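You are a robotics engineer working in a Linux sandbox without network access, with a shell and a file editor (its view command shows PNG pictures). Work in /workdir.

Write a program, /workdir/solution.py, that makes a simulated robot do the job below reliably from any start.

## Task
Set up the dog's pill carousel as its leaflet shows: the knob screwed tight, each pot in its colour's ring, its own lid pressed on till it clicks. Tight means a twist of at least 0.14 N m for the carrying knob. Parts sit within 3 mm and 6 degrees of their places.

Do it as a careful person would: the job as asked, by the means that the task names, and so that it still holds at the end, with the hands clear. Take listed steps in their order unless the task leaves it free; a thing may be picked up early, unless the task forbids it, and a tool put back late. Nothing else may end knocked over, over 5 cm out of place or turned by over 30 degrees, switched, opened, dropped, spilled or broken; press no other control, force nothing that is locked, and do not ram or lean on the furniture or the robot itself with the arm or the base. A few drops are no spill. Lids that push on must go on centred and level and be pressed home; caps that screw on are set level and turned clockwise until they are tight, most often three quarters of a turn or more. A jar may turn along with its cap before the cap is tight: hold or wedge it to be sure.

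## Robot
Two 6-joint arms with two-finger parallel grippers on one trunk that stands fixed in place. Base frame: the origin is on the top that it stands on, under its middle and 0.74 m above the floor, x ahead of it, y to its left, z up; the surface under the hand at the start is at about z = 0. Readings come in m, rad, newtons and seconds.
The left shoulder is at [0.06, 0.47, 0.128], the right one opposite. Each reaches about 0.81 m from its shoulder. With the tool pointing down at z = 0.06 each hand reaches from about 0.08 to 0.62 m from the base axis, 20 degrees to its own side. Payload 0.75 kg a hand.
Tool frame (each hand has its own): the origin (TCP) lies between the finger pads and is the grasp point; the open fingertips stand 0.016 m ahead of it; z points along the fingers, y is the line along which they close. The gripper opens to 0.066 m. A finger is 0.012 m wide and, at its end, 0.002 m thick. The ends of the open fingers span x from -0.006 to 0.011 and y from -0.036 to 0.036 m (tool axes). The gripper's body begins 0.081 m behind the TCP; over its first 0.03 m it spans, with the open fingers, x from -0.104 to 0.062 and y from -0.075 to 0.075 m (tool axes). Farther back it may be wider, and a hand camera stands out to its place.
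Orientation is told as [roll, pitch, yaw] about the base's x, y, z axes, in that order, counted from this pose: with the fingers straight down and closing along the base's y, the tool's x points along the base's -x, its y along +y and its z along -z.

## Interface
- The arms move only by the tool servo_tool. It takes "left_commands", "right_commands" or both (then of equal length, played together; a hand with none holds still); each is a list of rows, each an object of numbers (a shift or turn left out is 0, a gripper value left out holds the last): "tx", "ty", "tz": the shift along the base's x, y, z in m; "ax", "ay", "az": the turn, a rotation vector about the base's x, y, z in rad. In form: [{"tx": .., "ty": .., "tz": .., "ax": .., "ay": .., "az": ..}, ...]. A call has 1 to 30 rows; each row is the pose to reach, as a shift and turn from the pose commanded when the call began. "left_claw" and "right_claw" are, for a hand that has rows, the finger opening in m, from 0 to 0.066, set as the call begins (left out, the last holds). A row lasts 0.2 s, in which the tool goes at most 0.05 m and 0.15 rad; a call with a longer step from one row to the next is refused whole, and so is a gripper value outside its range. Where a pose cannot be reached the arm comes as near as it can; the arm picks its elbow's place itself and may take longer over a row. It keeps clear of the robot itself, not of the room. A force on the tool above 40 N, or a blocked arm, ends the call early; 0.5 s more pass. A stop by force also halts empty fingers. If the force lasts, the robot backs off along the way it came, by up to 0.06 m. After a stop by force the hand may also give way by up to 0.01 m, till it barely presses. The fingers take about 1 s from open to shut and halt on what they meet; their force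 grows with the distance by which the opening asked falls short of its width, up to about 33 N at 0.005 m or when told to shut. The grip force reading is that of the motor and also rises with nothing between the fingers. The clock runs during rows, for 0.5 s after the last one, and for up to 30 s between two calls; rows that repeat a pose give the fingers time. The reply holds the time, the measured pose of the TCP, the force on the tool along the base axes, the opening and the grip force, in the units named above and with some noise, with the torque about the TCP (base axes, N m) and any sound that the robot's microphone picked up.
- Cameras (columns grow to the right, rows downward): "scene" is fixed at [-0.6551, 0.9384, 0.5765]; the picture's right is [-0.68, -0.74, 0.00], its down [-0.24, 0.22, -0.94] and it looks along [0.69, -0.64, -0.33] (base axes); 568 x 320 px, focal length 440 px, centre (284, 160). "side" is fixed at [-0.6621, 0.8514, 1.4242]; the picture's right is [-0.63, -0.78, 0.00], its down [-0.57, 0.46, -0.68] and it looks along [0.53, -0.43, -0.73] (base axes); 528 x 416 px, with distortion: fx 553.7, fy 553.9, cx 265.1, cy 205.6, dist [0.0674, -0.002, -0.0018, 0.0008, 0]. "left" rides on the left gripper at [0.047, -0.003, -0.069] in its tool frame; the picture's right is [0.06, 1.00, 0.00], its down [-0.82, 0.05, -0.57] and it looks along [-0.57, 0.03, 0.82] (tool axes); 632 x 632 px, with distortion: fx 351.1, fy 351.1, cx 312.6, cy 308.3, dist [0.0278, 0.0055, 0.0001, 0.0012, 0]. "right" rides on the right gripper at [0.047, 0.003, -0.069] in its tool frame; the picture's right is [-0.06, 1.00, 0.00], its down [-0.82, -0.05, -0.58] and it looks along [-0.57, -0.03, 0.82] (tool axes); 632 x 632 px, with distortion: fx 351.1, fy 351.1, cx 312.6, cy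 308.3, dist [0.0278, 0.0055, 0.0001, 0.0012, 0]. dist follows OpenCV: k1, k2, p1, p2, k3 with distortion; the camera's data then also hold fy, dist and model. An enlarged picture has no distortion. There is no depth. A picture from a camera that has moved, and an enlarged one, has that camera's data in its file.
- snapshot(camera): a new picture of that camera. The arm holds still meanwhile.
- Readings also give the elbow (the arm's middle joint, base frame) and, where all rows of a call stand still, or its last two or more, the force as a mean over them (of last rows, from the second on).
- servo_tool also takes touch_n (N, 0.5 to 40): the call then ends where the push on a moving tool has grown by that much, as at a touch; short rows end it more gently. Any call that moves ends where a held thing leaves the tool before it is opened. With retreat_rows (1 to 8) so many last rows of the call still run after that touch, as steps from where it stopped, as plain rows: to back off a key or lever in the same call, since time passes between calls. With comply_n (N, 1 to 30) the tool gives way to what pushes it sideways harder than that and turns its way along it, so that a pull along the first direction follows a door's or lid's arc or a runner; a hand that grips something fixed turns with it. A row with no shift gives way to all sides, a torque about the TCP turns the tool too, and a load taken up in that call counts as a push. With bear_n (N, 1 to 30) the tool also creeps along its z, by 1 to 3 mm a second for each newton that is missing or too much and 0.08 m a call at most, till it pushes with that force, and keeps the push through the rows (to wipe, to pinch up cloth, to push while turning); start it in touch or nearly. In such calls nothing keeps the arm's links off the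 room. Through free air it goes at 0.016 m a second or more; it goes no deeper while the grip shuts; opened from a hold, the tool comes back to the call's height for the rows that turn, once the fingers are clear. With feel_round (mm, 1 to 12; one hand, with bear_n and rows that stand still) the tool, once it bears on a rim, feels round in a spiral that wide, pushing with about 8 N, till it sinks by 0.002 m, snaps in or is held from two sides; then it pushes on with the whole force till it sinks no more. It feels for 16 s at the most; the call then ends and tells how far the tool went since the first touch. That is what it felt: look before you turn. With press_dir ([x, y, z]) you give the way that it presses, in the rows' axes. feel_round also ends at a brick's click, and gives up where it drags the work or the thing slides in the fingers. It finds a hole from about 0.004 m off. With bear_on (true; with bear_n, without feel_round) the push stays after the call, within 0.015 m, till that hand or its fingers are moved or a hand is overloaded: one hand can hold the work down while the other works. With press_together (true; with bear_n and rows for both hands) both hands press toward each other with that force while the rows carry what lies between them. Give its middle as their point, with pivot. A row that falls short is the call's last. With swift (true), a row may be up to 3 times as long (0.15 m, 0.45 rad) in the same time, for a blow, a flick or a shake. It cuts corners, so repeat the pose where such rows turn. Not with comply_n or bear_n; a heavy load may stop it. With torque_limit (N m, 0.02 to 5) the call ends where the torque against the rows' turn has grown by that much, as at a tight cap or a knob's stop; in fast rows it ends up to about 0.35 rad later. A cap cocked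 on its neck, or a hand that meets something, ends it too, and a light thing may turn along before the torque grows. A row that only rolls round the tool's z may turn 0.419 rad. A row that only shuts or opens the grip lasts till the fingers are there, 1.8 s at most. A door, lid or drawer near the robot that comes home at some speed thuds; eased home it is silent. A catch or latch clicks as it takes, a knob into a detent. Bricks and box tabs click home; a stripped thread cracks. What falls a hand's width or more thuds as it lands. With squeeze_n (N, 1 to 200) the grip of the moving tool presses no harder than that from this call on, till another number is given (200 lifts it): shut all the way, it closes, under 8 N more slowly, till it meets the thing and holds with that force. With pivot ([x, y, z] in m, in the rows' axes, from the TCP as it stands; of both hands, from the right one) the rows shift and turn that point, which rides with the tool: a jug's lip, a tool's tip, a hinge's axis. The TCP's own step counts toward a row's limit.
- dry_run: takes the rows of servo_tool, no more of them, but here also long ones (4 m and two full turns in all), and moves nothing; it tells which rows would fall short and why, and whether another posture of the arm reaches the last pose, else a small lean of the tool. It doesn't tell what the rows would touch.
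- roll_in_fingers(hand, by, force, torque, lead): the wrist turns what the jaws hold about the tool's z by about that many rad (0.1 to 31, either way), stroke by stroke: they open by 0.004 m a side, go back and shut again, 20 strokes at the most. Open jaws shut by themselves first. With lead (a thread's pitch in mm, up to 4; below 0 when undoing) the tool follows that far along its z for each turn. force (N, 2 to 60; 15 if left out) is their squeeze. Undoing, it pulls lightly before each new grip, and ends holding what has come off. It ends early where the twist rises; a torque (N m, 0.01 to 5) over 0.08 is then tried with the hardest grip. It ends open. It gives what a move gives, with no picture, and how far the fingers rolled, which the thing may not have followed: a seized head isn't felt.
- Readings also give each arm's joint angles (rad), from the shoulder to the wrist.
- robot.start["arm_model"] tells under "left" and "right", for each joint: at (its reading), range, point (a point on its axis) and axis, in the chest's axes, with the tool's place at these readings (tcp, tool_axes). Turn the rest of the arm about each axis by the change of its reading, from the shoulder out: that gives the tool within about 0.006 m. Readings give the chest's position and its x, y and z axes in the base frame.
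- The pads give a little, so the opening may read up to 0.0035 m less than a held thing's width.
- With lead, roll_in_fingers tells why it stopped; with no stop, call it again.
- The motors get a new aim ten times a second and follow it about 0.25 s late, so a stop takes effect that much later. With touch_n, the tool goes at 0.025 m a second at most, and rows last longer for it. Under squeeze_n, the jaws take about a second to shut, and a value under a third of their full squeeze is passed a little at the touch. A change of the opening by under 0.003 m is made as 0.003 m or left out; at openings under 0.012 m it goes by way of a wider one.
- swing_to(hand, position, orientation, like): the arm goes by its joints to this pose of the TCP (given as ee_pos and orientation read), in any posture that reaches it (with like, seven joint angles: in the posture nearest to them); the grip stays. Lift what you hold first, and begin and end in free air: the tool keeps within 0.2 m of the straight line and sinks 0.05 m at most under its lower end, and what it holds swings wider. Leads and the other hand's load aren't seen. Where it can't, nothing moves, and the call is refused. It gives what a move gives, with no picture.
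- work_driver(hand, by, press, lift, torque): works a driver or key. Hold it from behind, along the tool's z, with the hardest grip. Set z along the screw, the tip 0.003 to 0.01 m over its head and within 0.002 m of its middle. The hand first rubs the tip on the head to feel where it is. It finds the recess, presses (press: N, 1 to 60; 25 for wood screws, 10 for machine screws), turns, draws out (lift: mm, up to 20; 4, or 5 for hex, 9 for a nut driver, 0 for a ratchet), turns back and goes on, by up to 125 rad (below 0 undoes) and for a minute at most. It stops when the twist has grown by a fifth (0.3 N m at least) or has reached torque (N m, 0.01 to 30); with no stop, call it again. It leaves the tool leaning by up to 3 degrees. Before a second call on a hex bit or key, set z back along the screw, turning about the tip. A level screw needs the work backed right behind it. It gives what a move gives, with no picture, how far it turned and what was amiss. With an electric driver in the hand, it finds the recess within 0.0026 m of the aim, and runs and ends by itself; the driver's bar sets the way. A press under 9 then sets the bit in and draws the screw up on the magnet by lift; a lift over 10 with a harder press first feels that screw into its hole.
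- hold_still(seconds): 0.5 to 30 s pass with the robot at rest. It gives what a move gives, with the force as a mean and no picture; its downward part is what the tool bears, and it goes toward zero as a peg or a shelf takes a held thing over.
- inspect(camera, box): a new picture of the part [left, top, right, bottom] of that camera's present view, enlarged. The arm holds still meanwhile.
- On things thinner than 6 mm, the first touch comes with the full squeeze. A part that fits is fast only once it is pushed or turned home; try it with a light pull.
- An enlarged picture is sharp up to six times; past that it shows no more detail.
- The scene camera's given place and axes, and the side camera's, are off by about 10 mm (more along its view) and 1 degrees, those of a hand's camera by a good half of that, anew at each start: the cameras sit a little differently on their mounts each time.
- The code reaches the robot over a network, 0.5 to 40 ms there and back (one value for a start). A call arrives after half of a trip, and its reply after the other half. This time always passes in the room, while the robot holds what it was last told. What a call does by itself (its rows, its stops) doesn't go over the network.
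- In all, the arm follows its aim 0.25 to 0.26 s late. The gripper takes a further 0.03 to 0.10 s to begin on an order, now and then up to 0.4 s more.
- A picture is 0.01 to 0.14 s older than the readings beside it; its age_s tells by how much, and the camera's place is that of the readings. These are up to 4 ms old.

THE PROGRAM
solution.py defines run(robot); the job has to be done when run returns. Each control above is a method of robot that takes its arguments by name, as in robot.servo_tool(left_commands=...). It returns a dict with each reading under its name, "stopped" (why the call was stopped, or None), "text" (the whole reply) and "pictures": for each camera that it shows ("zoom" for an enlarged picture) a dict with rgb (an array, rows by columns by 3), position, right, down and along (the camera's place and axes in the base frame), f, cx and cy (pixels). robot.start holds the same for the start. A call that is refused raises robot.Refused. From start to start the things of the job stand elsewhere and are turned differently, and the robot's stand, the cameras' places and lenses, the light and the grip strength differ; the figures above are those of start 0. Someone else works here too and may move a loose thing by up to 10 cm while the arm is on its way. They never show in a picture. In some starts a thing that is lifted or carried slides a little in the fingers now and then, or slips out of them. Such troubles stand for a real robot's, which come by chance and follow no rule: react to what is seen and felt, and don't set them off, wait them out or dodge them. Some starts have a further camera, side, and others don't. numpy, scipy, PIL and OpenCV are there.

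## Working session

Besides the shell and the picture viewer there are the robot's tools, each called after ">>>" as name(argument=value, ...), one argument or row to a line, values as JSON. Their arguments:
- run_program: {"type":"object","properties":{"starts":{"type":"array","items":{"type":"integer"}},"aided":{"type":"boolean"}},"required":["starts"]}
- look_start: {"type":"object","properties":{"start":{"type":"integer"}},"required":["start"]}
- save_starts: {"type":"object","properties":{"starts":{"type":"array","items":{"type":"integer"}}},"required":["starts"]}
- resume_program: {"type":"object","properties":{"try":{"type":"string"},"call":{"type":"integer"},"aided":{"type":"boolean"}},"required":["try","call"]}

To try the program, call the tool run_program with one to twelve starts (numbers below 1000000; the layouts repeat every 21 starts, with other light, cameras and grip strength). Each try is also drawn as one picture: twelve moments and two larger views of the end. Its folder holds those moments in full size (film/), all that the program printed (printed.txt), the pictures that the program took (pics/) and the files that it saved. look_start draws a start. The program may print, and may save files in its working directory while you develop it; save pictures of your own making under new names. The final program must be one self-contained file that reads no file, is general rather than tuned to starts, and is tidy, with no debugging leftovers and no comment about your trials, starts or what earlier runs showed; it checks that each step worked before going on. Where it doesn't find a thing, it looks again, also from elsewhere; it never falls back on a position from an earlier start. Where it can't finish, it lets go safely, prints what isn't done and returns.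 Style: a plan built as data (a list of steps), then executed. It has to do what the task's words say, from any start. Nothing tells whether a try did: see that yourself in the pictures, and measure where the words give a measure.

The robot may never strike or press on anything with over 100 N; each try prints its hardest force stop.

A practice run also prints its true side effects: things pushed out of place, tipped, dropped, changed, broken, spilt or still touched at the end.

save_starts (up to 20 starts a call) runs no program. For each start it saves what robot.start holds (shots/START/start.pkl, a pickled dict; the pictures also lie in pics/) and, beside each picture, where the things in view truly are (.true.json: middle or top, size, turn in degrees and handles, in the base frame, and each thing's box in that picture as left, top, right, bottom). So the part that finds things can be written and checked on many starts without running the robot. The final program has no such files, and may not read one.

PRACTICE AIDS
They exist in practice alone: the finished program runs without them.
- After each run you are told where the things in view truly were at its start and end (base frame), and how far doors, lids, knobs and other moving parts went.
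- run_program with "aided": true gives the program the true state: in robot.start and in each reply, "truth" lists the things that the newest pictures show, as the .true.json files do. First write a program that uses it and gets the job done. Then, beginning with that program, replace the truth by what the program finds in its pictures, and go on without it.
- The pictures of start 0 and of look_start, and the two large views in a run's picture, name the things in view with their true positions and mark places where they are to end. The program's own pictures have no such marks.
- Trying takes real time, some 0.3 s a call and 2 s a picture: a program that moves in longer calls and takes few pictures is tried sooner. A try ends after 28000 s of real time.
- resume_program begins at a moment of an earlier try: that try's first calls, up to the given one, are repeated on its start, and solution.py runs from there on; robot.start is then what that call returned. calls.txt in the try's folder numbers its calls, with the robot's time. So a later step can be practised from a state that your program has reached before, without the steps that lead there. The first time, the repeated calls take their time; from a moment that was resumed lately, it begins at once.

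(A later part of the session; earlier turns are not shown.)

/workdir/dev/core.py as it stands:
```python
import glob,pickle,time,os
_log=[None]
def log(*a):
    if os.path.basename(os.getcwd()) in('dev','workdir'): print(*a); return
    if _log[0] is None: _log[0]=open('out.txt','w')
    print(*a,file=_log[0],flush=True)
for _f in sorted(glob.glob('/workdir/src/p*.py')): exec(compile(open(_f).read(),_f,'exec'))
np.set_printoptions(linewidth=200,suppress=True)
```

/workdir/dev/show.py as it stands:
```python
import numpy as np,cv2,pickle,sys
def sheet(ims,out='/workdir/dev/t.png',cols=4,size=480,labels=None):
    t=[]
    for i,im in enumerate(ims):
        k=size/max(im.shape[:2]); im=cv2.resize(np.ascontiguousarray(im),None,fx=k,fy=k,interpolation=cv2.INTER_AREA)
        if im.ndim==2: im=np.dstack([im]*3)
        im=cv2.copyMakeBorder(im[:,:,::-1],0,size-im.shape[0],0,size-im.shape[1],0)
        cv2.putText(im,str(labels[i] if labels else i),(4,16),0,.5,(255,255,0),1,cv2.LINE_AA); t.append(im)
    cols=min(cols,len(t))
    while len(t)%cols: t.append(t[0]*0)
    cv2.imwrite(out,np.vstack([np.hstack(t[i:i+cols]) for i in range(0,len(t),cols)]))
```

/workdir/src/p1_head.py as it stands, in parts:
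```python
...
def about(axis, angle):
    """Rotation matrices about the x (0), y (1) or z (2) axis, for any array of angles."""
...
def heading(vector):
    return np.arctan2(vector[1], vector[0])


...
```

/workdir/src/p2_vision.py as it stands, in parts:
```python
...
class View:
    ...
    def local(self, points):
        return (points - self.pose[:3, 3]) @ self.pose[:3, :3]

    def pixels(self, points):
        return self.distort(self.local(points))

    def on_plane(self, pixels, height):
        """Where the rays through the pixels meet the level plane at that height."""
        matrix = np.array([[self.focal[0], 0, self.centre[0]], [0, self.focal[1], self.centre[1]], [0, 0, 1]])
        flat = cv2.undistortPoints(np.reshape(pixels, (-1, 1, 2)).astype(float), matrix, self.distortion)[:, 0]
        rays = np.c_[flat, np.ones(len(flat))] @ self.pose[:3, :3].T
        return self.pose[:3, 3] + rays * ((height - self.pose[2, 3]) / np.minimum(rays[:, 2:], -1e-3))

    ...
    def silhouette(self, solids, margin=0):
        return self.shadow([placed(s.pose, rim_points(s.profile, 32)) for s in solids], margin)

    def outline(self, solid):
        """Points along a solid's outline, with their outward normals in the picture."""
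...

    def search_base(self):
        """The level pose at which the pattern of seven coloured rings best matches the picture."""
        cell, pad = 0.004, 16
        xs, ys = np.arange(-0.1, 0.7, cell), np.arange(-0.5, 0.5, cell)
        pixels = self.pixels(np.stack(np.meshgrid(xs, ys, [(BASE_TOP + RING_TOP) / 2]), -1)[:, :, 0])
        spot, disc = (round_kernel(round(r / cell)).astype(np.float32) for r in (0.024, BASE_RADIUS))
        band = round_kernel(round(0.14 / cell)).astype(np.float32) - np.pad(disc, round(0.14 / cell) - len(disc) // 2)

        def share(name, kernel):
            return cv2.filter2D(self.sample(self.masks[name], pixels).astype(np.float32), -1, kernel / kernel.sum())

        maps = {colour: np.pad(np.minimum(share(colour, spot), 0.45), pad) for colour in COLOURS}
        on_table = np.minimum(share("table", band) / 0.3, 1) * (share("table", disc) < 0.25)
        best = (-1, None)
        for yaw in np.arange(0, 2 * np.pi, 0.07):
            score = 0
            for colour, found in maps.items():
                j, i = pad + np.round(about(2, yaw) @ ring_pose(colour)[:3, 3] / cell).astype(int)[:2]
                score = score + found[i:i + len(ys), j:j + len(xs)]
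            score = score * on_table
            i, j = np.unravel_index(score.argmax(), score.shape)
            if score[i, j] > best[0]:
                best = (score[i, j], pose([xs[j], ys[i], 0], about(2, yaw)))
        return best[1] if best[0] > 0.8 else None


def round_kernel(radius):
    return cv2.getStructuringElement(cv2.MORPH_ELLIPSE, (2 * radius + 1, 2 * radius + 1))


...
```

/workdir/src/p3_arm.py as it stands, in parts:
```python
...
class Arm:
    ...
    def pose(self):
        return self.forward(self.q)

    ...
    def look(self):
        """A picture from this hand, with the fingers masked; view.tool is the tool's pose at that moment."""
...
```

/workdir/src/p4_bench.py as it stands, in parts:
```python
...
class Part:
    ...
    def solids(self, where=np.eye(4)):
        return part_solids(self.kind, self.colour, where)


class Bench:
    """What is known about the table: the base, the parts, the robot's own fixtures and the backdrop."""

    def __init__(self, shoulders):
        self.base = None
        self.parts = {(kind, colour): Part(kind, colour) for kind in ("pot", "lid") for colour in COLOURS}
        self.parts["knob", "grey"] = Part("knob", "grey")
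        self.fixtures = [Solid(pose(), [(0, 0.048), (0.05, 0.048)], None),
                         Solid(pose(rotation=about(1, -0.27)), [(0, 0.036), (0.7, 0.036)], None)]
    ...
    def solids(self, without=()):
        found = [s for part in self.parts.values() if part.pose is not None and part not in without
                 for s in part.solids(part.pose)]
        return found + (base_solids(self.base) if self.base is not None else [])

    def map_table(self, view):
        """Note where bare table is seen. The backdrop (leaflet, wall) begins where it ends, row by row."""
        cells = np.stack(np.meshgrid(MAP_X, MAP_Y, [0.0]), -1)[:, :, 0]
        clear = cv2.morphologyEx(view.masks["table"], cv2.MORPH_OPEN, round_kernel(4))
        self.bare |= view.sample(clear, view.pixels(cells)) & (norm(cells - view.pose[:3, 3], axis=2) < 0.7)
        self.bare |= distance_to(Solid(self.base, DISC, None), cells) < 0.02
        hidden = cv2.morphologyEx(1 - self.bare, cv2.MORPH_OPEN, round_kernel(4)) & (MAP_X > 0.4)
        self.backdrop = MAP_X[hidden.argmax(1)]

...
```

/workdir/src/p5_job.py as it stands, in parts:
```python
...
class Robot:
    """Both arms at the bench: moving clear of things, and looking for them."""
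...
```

```bash
cd /workdir; cat runs/010_start3/out.txt
```

```text
goal [0.76 0.27 1.61 0.   1.26 1.84]
 travel [  8.2  -3.5   3.3 -14.9   5.8  11. ] [-0.4 -2.1 -0.3] [3. 6. 3. 1. 1. 2.] [ -8.   3.  -3.  15.  -6. -11.]
 settle [ 7.8  4.3  2.7 -5.7  4.4  5.8] [ 1.3 -2.1  2.3] [4.  6.  3.3 1.  1.  3. ] [-15.  -1.  -6.  21. -10. -16.]
 settle [-0.4  3.5  0.9 -3.   1.1  3.8] [-0.8 -0.3  1.6] [4.  6.5 3.3 1.  1.  3. ] [-15.  -4.  -7.  24. -11. -20.]
 settle [-1.4  3.9 -0.2  4.   0.1  0.6] [ 0.3 -0.   1.4] [4.  6.5 3.3 1.  1.  3. ] [-13.  -8.  -6.  20. -11. -20.]
 settle [-0.1 -0.  -0.5  1.7 -0.3 -2.4] [ 0.3  0.1 -0.1] [3.8 6.5 3.3 1.1 1.  3. ] [-13.  -8.  -6.  18. -11. -18.]
 down   [-1.4 -9.7 -8.6  1.4  1.1 -3.5] [ 0.4  2.4 -6. ] [3.8 7.5 4.3 1.1 1.  3. ] [-12.   1.   2.  17. -12. -14.]
 down   [-0.7 -1.9  0.3  1.7  0.6 -1.1] [-0.  -0.2 -0.6] [3.8 7.5 4.3 1.1 1.  3. ] [-11.   3.   1.  15. -13. -13.]
 down   [-1.6  1.3 -0.4 -4.2  0.6 -1.7] [-1.3  0.3  0.4] [3.8 7.5 4.3 1.1 1.  3. ] [ -9.   1.   2.  19. -13. -12.]
 down   [-1.7  2.  -4.2 -0.6  4.9  3.8] [-0.6  0.5 -0.4] [3.8 7.5 4.3 1.1 1.  3. ] [ -8.  -1.   6.  20. -18. -15.]
 down   [ 1.3 -2.2  4.  -2.  -3.9  5.4] [-0.  -0.4  0.3] [3.8 7.5 4.3 1.1 1.  3. ] [ -9.   2.   2.  22. -14. -21.]
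 down   [ 1.5  1.1 -0.5 -2.1  4.5  4.6] [-0.  -0.8  0.3] [3.9 7.5 4.3 1.1 1.  3. ] [-10.   1.   3.  24. -19. -25.]
 hold   [ 1.6  0.9  1.6  0.6 -3.2  4.6] [ 0.7 -0.1  0.8] [3.9 7.5 4.3 1.1 1.  3. ] [-10.   1.   3.  24. -19. -25.]
goal [ 0.02  0.73  0.92  0.    1.48 -1.65]
 travel [-15.2  27.5 -22.3  36.8  22.5 -23.5] [ 0.4 -0.5  7.1] [3.9 7.5 4.3 1.1 1.  3. ] [  5. -27.  25. -13. -41.  -2.]
 settle [ -2.9  10.7  -9.7   3.2   2.3 -11.3] [ 1.  -1.7  2.5] [4.3 8.5 5.3 1.5 1.3 4. ] [  7. -37.  34. -16. -43.   8.]
 settle [ 0.9 -2.8  5.8 -4.3 -7.3  2.1] [ 0.4 -0.1  0.3] [4.3 8.5 5.3 1.5 1.3 4. ] [  6. -34.  28. -11. -36.   6.]
 settle [ 0.4 -2.   1.6 -0.3  9.3  1.3] [-0.3  2.2 -0.5] [4.2 8.7 5.5 1.3 0.  4. ] [  6. -32.  26. -11. -44.   5.]
 settle [ 0.5 -1.  -3.   0.7  0.1  1.3] [-0.3 -0.7 -1.4] [4.2 8.7 5.5 1.3 0.  4. ] [  5. -31.  29. -12. -44.   4.]
 down   [ 0.3 -6.1  9.3  4.9 -8.8  0.5] [-1.1  0.3 -0.3] [4.2 8.7 3.5 1.3 0.  4. ] [  5. -25.  22. -17. -35.   3.]
 down   [ 0.5 -1.  -3.1 -6.4  1.5 -4.8] [ 1.  -0.4 -1.4] [4.2 8.7 3.5 0.  0.  4. ] [  5. -24.  25. -11. -37.   8.]
 down   [-0.   2.9 -9.1 -1.6  6.  -2.9] [ 0.4 -0.9 -1.2] [4.2 8.7 3.5 0.1 0.  4. ] [  5. -27.  34. -10. -43.  11.]
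 down   [ 0.4 -0.5  3.4  0.2  0.   1.2] [-0.3  0.8  0.8] [4.2 8.4 3.5 0.1 0.  4. ] [  4. -27.  31. -10. -43.  10.]
 down   [ 0.3 -2.5  8.6  4.4 -5.8  0.4] [-1.1  0.9  1.3] [4.2 8.7 3.5 0.1 0.  4. ] [  4. -24.  22. -15. -37.   9.]
 down   [-0.   0.2  3.3  1.8  4.6 -0.5] [-0.5  1.7  1. ] [4.2 8.7 3.9 0.3 0.  4. ] [  4. -25.  19. -16. -42.  10.]
 hold   [ 0.1  1.1  0.6  1.9  4.3 -0.4] [-0.5  1.   0.8] [4.2 8.7 3.9 0.3 0.  4. ] [  4. -25.  19. -16. -42.  10.]
goal [ 0.73  0.65  1.06  0.    1.43 -0.17]
 travel [  2.1 -19.3  37.4  -2.3 -51.9   1.1] [-1.3  0.3  1.7] [4.2 8.7 3.9 0.3 0.  4. ] [  2.  -5. -18. -14.  10.   9.]
 settle [-0.3 -0.6 -2.7 -2.3 10.   2.5] [ 1.4 -0.4 -1.1] [4.2 8.7 3.9 0.3 0.  4. ] [  2.  -5. -15. -12.   1.   6.]
 settle [-0.7 -0.8 -1.5  0.7  3.3  0.7] [ 0.3 -0.1 -0.8] [4.2 8.7 4.  0.3 0.5 4. ] [  3.  -4. -14. -12.  -2.   6.]
 settle [-0.7 -0.8 -1.5  0.7  3.3  0.7] [ 0.3 -0.1 -0.8] [4.2 8.7 4.  0.3 0.5 4. ] [  4.  -3. -12. -13.  -6.   5.]
 settle [-0.6  0.3 -3.2  0.7  4.   0.7] [ 0.  -0.2 -0.8] [4.2 8.7 4.  0.3 0.5 4. ] [  4.  -3.  -9. -14. -10.   4.]
 down   [ -1.3  -1.9   2.4   1.2 -13.5  -0. ] [-2.  -0.8 -0.2] [4.2 8.7 4.  0.3 0.5 4. ] [  6.  -1. -11. -15.   4.   4.]
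 down   [-0.9  1.4 -0.1  0.7 -0.3 -2.6] [-0.  -0.3  0.6] [4.2 8.7 4.  0.3 0.5 4. ] [  7.  -3. -11. -15.   4.   7.]
 down   [-1.4 -1.2 -5.3  1.3  4.6 -3.2] [-0.4 -0.5 -2.1] [4.2 8.7 4.  0.3 0.5 4. ] [  8.  -2.  -6. -17.  -0.  10.]
 down   [-1.1  0.   3.5  1.3 -5.5 -2.9] [-0.1 -0.3  1. ] [4.2 8.7 4.  0.3 0.5 4. ] [  9.  -2.  -9. -18.   5.  13.]
 down   [ 1.1  0.2  1.2 -4.7  0.7  0.5] [ 0.5 -0.3  0.4] [4.2 8.7 4.  0.3 0.5 4. ] [  8.  -2. -11. -13.   5.  12.]
 down   [ 2.2  2.7  0.1 -2.   1.7  3.1] [0.3 0.7 1.3] [4.4 8.7 4.  0.3 0.5 4. ] [  6.  -4. -11. -11.   3.   9.]
 hold   [ 1.   2.8  0.9 -0.4  3.1  1.5] [0.9 0.6 1.6] [4.4 8.7 4.  0.3 0.5 4. ] [  6.  -4. -11. -11.   3.   9.]
goal [1.12 0.73 0.92 0.   1.49 1.99]
 travel [ 12.9   3.6  -0.5 -28.8   8.5  14.1] [ 0.  -1.7  1.6] [4.4 8.7 4.  0.3 0.5 4. ] [ -7.  -8. -10.  18.  -6.  -5.]
 settle [ 0.8  5.  -4.4 -2.7  5.7  3. ] [-0.2 -0.   1.2] [4.4 9.5 4.  0.3 1.4 4.4] [ -8. -12.  -6.  20. -10.  -7.]
 settle [ 0.5  2.7 -1.2  0.6 -0.   2.5] [0.4 0.1 1. ] [4.4 9.5 4.1 0.3 1.4 4.4] [ -8. -15.  -5.  20. -10. -10.]
 settle [ 0.5  2.6 -1.8  0.6  0.6  2.5] [0.4 0.1 0.8] [4.4 9.5 4.1 0.3 1.4 4.4] [ -8. -18.  -3.  19. -11. -12.]
 settle [ 0.5  2.6 -2.3  0.6  1.2  2.5] [0.4 0.1 0.6] [4.4 9.5 4.1 0.3 1.4 4.4] [ -9. -20.  -1.  19. -12. -15.]
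 down   [ 0.9 -1.3 -9.3 -0.3  2.6 -2. ] [ 1.   1.4 -3.4] [4.4 9.6 4.1 0.3 1.4 4.4] [-10. -19.   9.  19. -15. -13.]
 down   [-1.1 -5.6  2.3  0.7  2.5 -2.2] [-0.8 -0.7 -2.1] [4.4 9.6 4.1 0.3 1.4 4.4] [ -9. -13.   6.  18. -17. -11.]
 down   [-1.3 -5.1  5.6 -1.2 -8.1 -0. ] [-0.7  0.7 -0.9] [4.4 9.6 4.1 0.3 1.4 4.4] [ -8.  -8.   1.  19.  -9. -11.]
 down   [-0.6  0.6  0.8 -1.2  0.8 -0.4] [-0.7 -0.1  0.6] [4.4 9.6 4.1 0.3 1.4 4.4] [ -7.  -9.   0.  21. -10. -10.]
 down   [-0.3  1.8 -5.  -0.8  6.2 -0.1] [-0.3  0.1 -0.5] [4.4 9.6 4.1 0.3 1.4 4.4] [ -7. -11.   5.  21. -16. -10.]
 down   [-0.4  2.1  3.8 -0.2 -6.3 -0.4] [-0.1  0.3  2.2] [4.4 9.6 4.1 0.3 1.4 4.4] [ -6. -13.   1.  22. -10. -10.]
 hold   [-0.2  0.8  7.3 -0.2 -8.5 -0.1] [-0.2 -0.1  2.6] [4.4 9.6 4.1 0.3 1.4 4.4] [ -6. -13.   1.  22. -10. -10.]
```

```bash
cd /workdir; ls runs/008_start0/pics | head -70 | tr '\n' ' '; cat runs/008_start0/pics/$(ls runs/008_start0/pics | grep json | tail -1)
```

```text
000_left.json 000_left.png 000_right.json 000_right.png 000_scene.json 000_scene.png 000_side.json 000_side.png 002_left.json 002_left.png 004_left.json 004_left.png 007_left.json 007_left.png 009_left.json 009_left.png 011_left.json 011_left.png 014_left.json 014_left.png 018_left.json 018_left.png 024_left.json 024_left.png 027_left.json 027_left.png 029_left.json 029_left.png 032_left.json 032_left.png 035_left.json 035_left.png 040_left.json 040_left.png 046_left.json 046_left.png 049_right.json 049_right.png 051_right.json 051_right.png 053_right.json 053_right.png 057_right.json 057_right.png 063_right.json 063_right.png 066_right.json 066_right.png 070_right.json 070_right.png 074_right.json 074_right.png 078_right.json 078_right.png 082_right.json 082_right.png 086_right.json 086_right.png 089_left.json 089_left.png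 091_left.json 091_left.png 094_left.json 094_left.png 096_left.json 096_left.png 098_left.json 098_left.png 102_right.json 102_right.png {"position": [0.0486, -0.2501, 0.3507], "right": [-0.9985, 0.048, -0.0277], "down": [0.0374, 0.9525, 0.3024], "along": [0.041, 0.3008, -0.9528], "f": 351.1, "cx": 312.6, "cy": 308.3, "fy": 351.1, "dist": [0.0278, 0.0055, 0.0001, 0.0012, 0], "model": "radial", "age_s": 0.045}
```

```bash
cd /workdir; python - <<'E'
p='src/p2_vision.py'; s=open(p).read()
s=s.replace('''    def search_base(self):''','''    def blobs(self, colour, ignore):
        """Filled outlines of the patches of a colour, leaving out what lies in the mask."""
        mask = cv2.morphologyEx(self.masks[colour] & (1 - (ignore | self.fingers)), cv2.MORPH_OPEN, round_kernel(1))
        mask = cv2.morphologyEx(mask, cv2.MORPH_CLOSE, round_kernel(2))
        for contour in cv2.findContours(mask, cv2.RETR_EXTERNAL, cv2.CHAIN_APPROX_SIMPLE)[0]:
            if cv2.contourArea(contour) > 100:
                yield cv2.drawContours(np.zeros_like(mask), [contour], 0, 1, -1)

    def search_base(self):''')
open(p,'w').write(s)
p='src/p4_bench.py'; s=open(p).read()
s=s.replace('''class Bench:''','''def lying(kind, middle, yaw):
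    """The pose of a part on its side, with its axis heading that way and its own x axis up."""
    droop = 0.04 if kind == "knob" else 0
    axes = about(2, yaw) @ about(1, droop) @ np.array([[0, 0, 1], [0, -1, 0], [1, 0, 0]])
    return pose(middle - axes[:, 2] * HEIGHT[kind] / 2, axes)


def doubt_of(where, spread):
    """How a part that rests on the table in this pose may differ from it, along and about its own axes."""
    if abs(where[2, 2]) > 0.7:
        return [spread, spread, 0.0007, 0.004, 0.004, 1e-4]
    return [0.0007, spread, spread, 25 * spread, 0.004, 1e-4]


class Bench:''')
s=s.replace('''    def map_table(self''','''    def guesses(self, view, part):
        """Poses in which the part might be resting, going by the patches of its colour in the picture."""
        known = [s for s in self.solids([p for p in self.parts.values() if not p.seated]) if s.profile is not DISC]
        for blob in view.blobs(part.colour, view.silhouette(known, 2)):
            around = (cv2.dilate(blob, round_kernel(9)) > cv2.dilate(blob, round_kernel(3))) & (view.fingers == 0)
            if view.masks["table"][around].sum() < 0.3 * around.sum():
                continue
            if part.kind == "knob":
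                height = RADIUS["knob"] - 0.0013
                spots = view.on_plane(np.argwhere(blob)[::3, ::-1], height)
                spread, axes = np.linalg.eigh(np.cov(spots[:, :2].T))
                if 0.012 < spread[1] ** 0.5 < 0.045 and spread[0] ** 0.5 < 0.02:
                    yield from (lying("knob", spots.mean(0), heading(way * axes[:, 1])) for way in (1, -1))
                continue
            depth = cv2.distanceTransform(blob, cv2.DIST_L2, 5)
            for _ in range(2):
                _, radius, _, centre = cv2.minMaxLoc(depth)
                spot = view.on_plane(centre, HEIGHT[part.kind] / 2)[0]
                if 0.008 < radius * view.local(spot)[2] / view.focal[0] < 0.03:
                    yield pose(spot * [1, 1, 0])
                cv2.circle(depth, centre, round(1.5 * radius), 0, -1)

    def spot(self, view, part):
        """The best fit of a loose part in this picture, or None."""
        others = self.solids([p for p in self.parts.values() if p.colour == part.colour and not p.seated])
        fits = [view.fit(part.solids(), guess, doubt_of(guess, 0.01), 0.008, others)
                for guess in self.guesses(view, part) if norm(view.local(guess[:3, 3])) < 0.6]
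        fits = [fit for fit in fits if fit.support > 0.55 and fit.count > 20]
        return max(fits, key=lambda fit: fit.support, default=None)

    def map_table(self''')
open(p,'w').write(s)
E
cat >> dev/core.py <<'E'
import json
def loadpic(f):
    p=json.load(open(f[:-4]+'.json')); p['rgb']=cv2.imread(f)[:,:,::-1].copy(); return p
class Replay:
    def __init__(s,n): s.start=pickle.load(open(f'/workdir/shots/{n}/start.pkl','rb')) if os.path.exists(f'/workdir/shots/{n}') else None
    def snapshot(s,camera): return {'pictures':{camera:s.pic}}
def overlay(v,solids,col=(0,255,255),im=None,k=1):
    if im is None: im=cv2.resize((v.image*255).astype(np.uint8),None,fx=k,fy=k,interpolation=cv2.INTER_CUBIC)
    for s in solids:
        p,_=v.outline(s)
        if len(p): cv2.polylines(im,[((v.pixels(p)*k+(k-1)/2)*16).round().astype(np.int32)],True,col,1,cv2.LINE_AA,4)
    return im
E
cat > /tmp/a.py <<'E'
import sys; sys.path.insert(0,'/workdir/dev')
from core import *
from show import sheet
for n in (0,18):
  d=f'/workdir/runs/008_start{n}'; errs,bench,_=pickle.load(open(d+'/state.pkl','rb'))
  r=Replay(n); R=Robot(r); R.bench.base=bench.base; ims=[]
  for a,e in zip(R.arms,errs): a.errors=e; a.calibrated=True
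  for f in sorted(glob.glob(d+'/pics/*.png'))[-10:]:
    a=R.arms['right' in f]; r.pic=loadpic(f); v=a.look(); im=overlay(v,[]); t=time.time(); out=[]
    for part in R.bench.parts.values():
        fit=R.bench.spot(v,part)
        if fit: out.append(f'{part.colour[:3]}{part.kind[0]} {fit.support:.2f}'); overlay(v,part.solids(fit.pose),(0,255,255) if part.kind=='pot' else (255,255,255),im)
    im[cv2.Canny(v.fingers*255,10,10)>0]=(255,0,0)
    print(os.path.basename(f),round(time.time()-t,2),out); ims.append(im)
  if n==0: sheet(ims,cols=4,size=480)
  print(bench.backdrop[::5].round(2))
E
python /tmp/a.py
```

```text
089_left.png 0.1 ['redp 0.79']
091_left.png 0.13 ['redp 0.65']
094_left.png 0.35 ['orap 0.70', 'grep 0.74', 'blup 0.91', 'purp 0.87', 'oral 0.80']
096_left.png 0.29 ['redp 0.77', 'orap 0.82', 'yelp 0.81', 'grep 0.77', 'blup 0.83', 'purp 0.81']
098_left.png 0.28 ['redp 0.82', 'yelp 0.58', 'pinp 0.65', 'yell 0.66']
102_right.png 0.2 ['redl 0.84', 'grel 0.71', 'purl 0.79', 'pinl 0.71']
104_right.png 0.29 ['blup 0.55', 'oral 0.73', 'grel 0.62', 'blul 1.00', 'pinl 0.85', 'grek 0.99']
106_right.png 0.26 ['grep 0.95', 'purp 0.72', 'blul 0.62']
108_right.png 0.42 ['grep 0.82', 'purp 0.63', 'redl 0.80', 'oral 0.59', 'yell 0.87', 'grel 0.84', 'blul 0.91', 'purl 0.79', 'pinl 0.65']
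110_right.png 0.32 ['redl 0.85', 'yell 0.79', 'pinl 0.64']
[0.41 0.41 0.72 0.73 0.73 0.73 0.73 0.73 0.73 0.75 0.75 0.75 0.75 0.53 0.53 0.53 0.53 0.51 0.51 0.51 0.51 0.73 0.73 0.73 0.73 0.73 0.73 0.73 0.69 0.72 0.72 0.41 0.41 0.41 0.41 0.41]
077_left.png 0.05 []
080_left.png 0.17 []
082_left.png 0.37 ['redp 0.77', 'yelp 0.86', 'grep 0.80', 'purp 0.78', 'pinp 0.95', 'redl 0.57', 'grel 0.74']
084_left.png 0.27 ['redp 0.89', 'grep 0.72', 'blup 0.95', 'purp 0.80', 'pinp 0.98']
086_left.png 0.22 ['orap 0.64', 'yelp 0.78', 'purp 0.76']
090_right.png 0.15 ['yell 1.00', 'purl 0.86']
092_right.png 0.34 ['yell 0.76', 'blul 0.89', 'purl 0.65', 'pinl 0.80', 'grek 0.92']
094_right.png 0.42 ['redp 0.57', 'orap 0.65', 'grep 0.61', 'blup 0.82', 'pinp 0.81', 'redl 0.78', 'oral 0.58', 'grel 0.83', 'blul 0.92', 'purl 0.63', 'grek 0.82']
096_right.png 0.31 ['redl 0.62', 'grel 0.89', 'purl 0.65']
099_right.png 0.24 ['redp 0.64', 'yelp 0.93', 'redl 0.71', 'purl 0.83']
[0.41 0.41 0.41 0.79 0.79 0.79 0.79 0.79 0.79 0.79 0.81 0.8  0.79 0.59 0.59 0.6  0.59 0.59 0.63 0.59 0.59 0.78 0.79 0.78 0.78 0.78 0.78 0.78 0.78 0.74 0.78 0.41 0.41 0.41 0.41 0.41]
```

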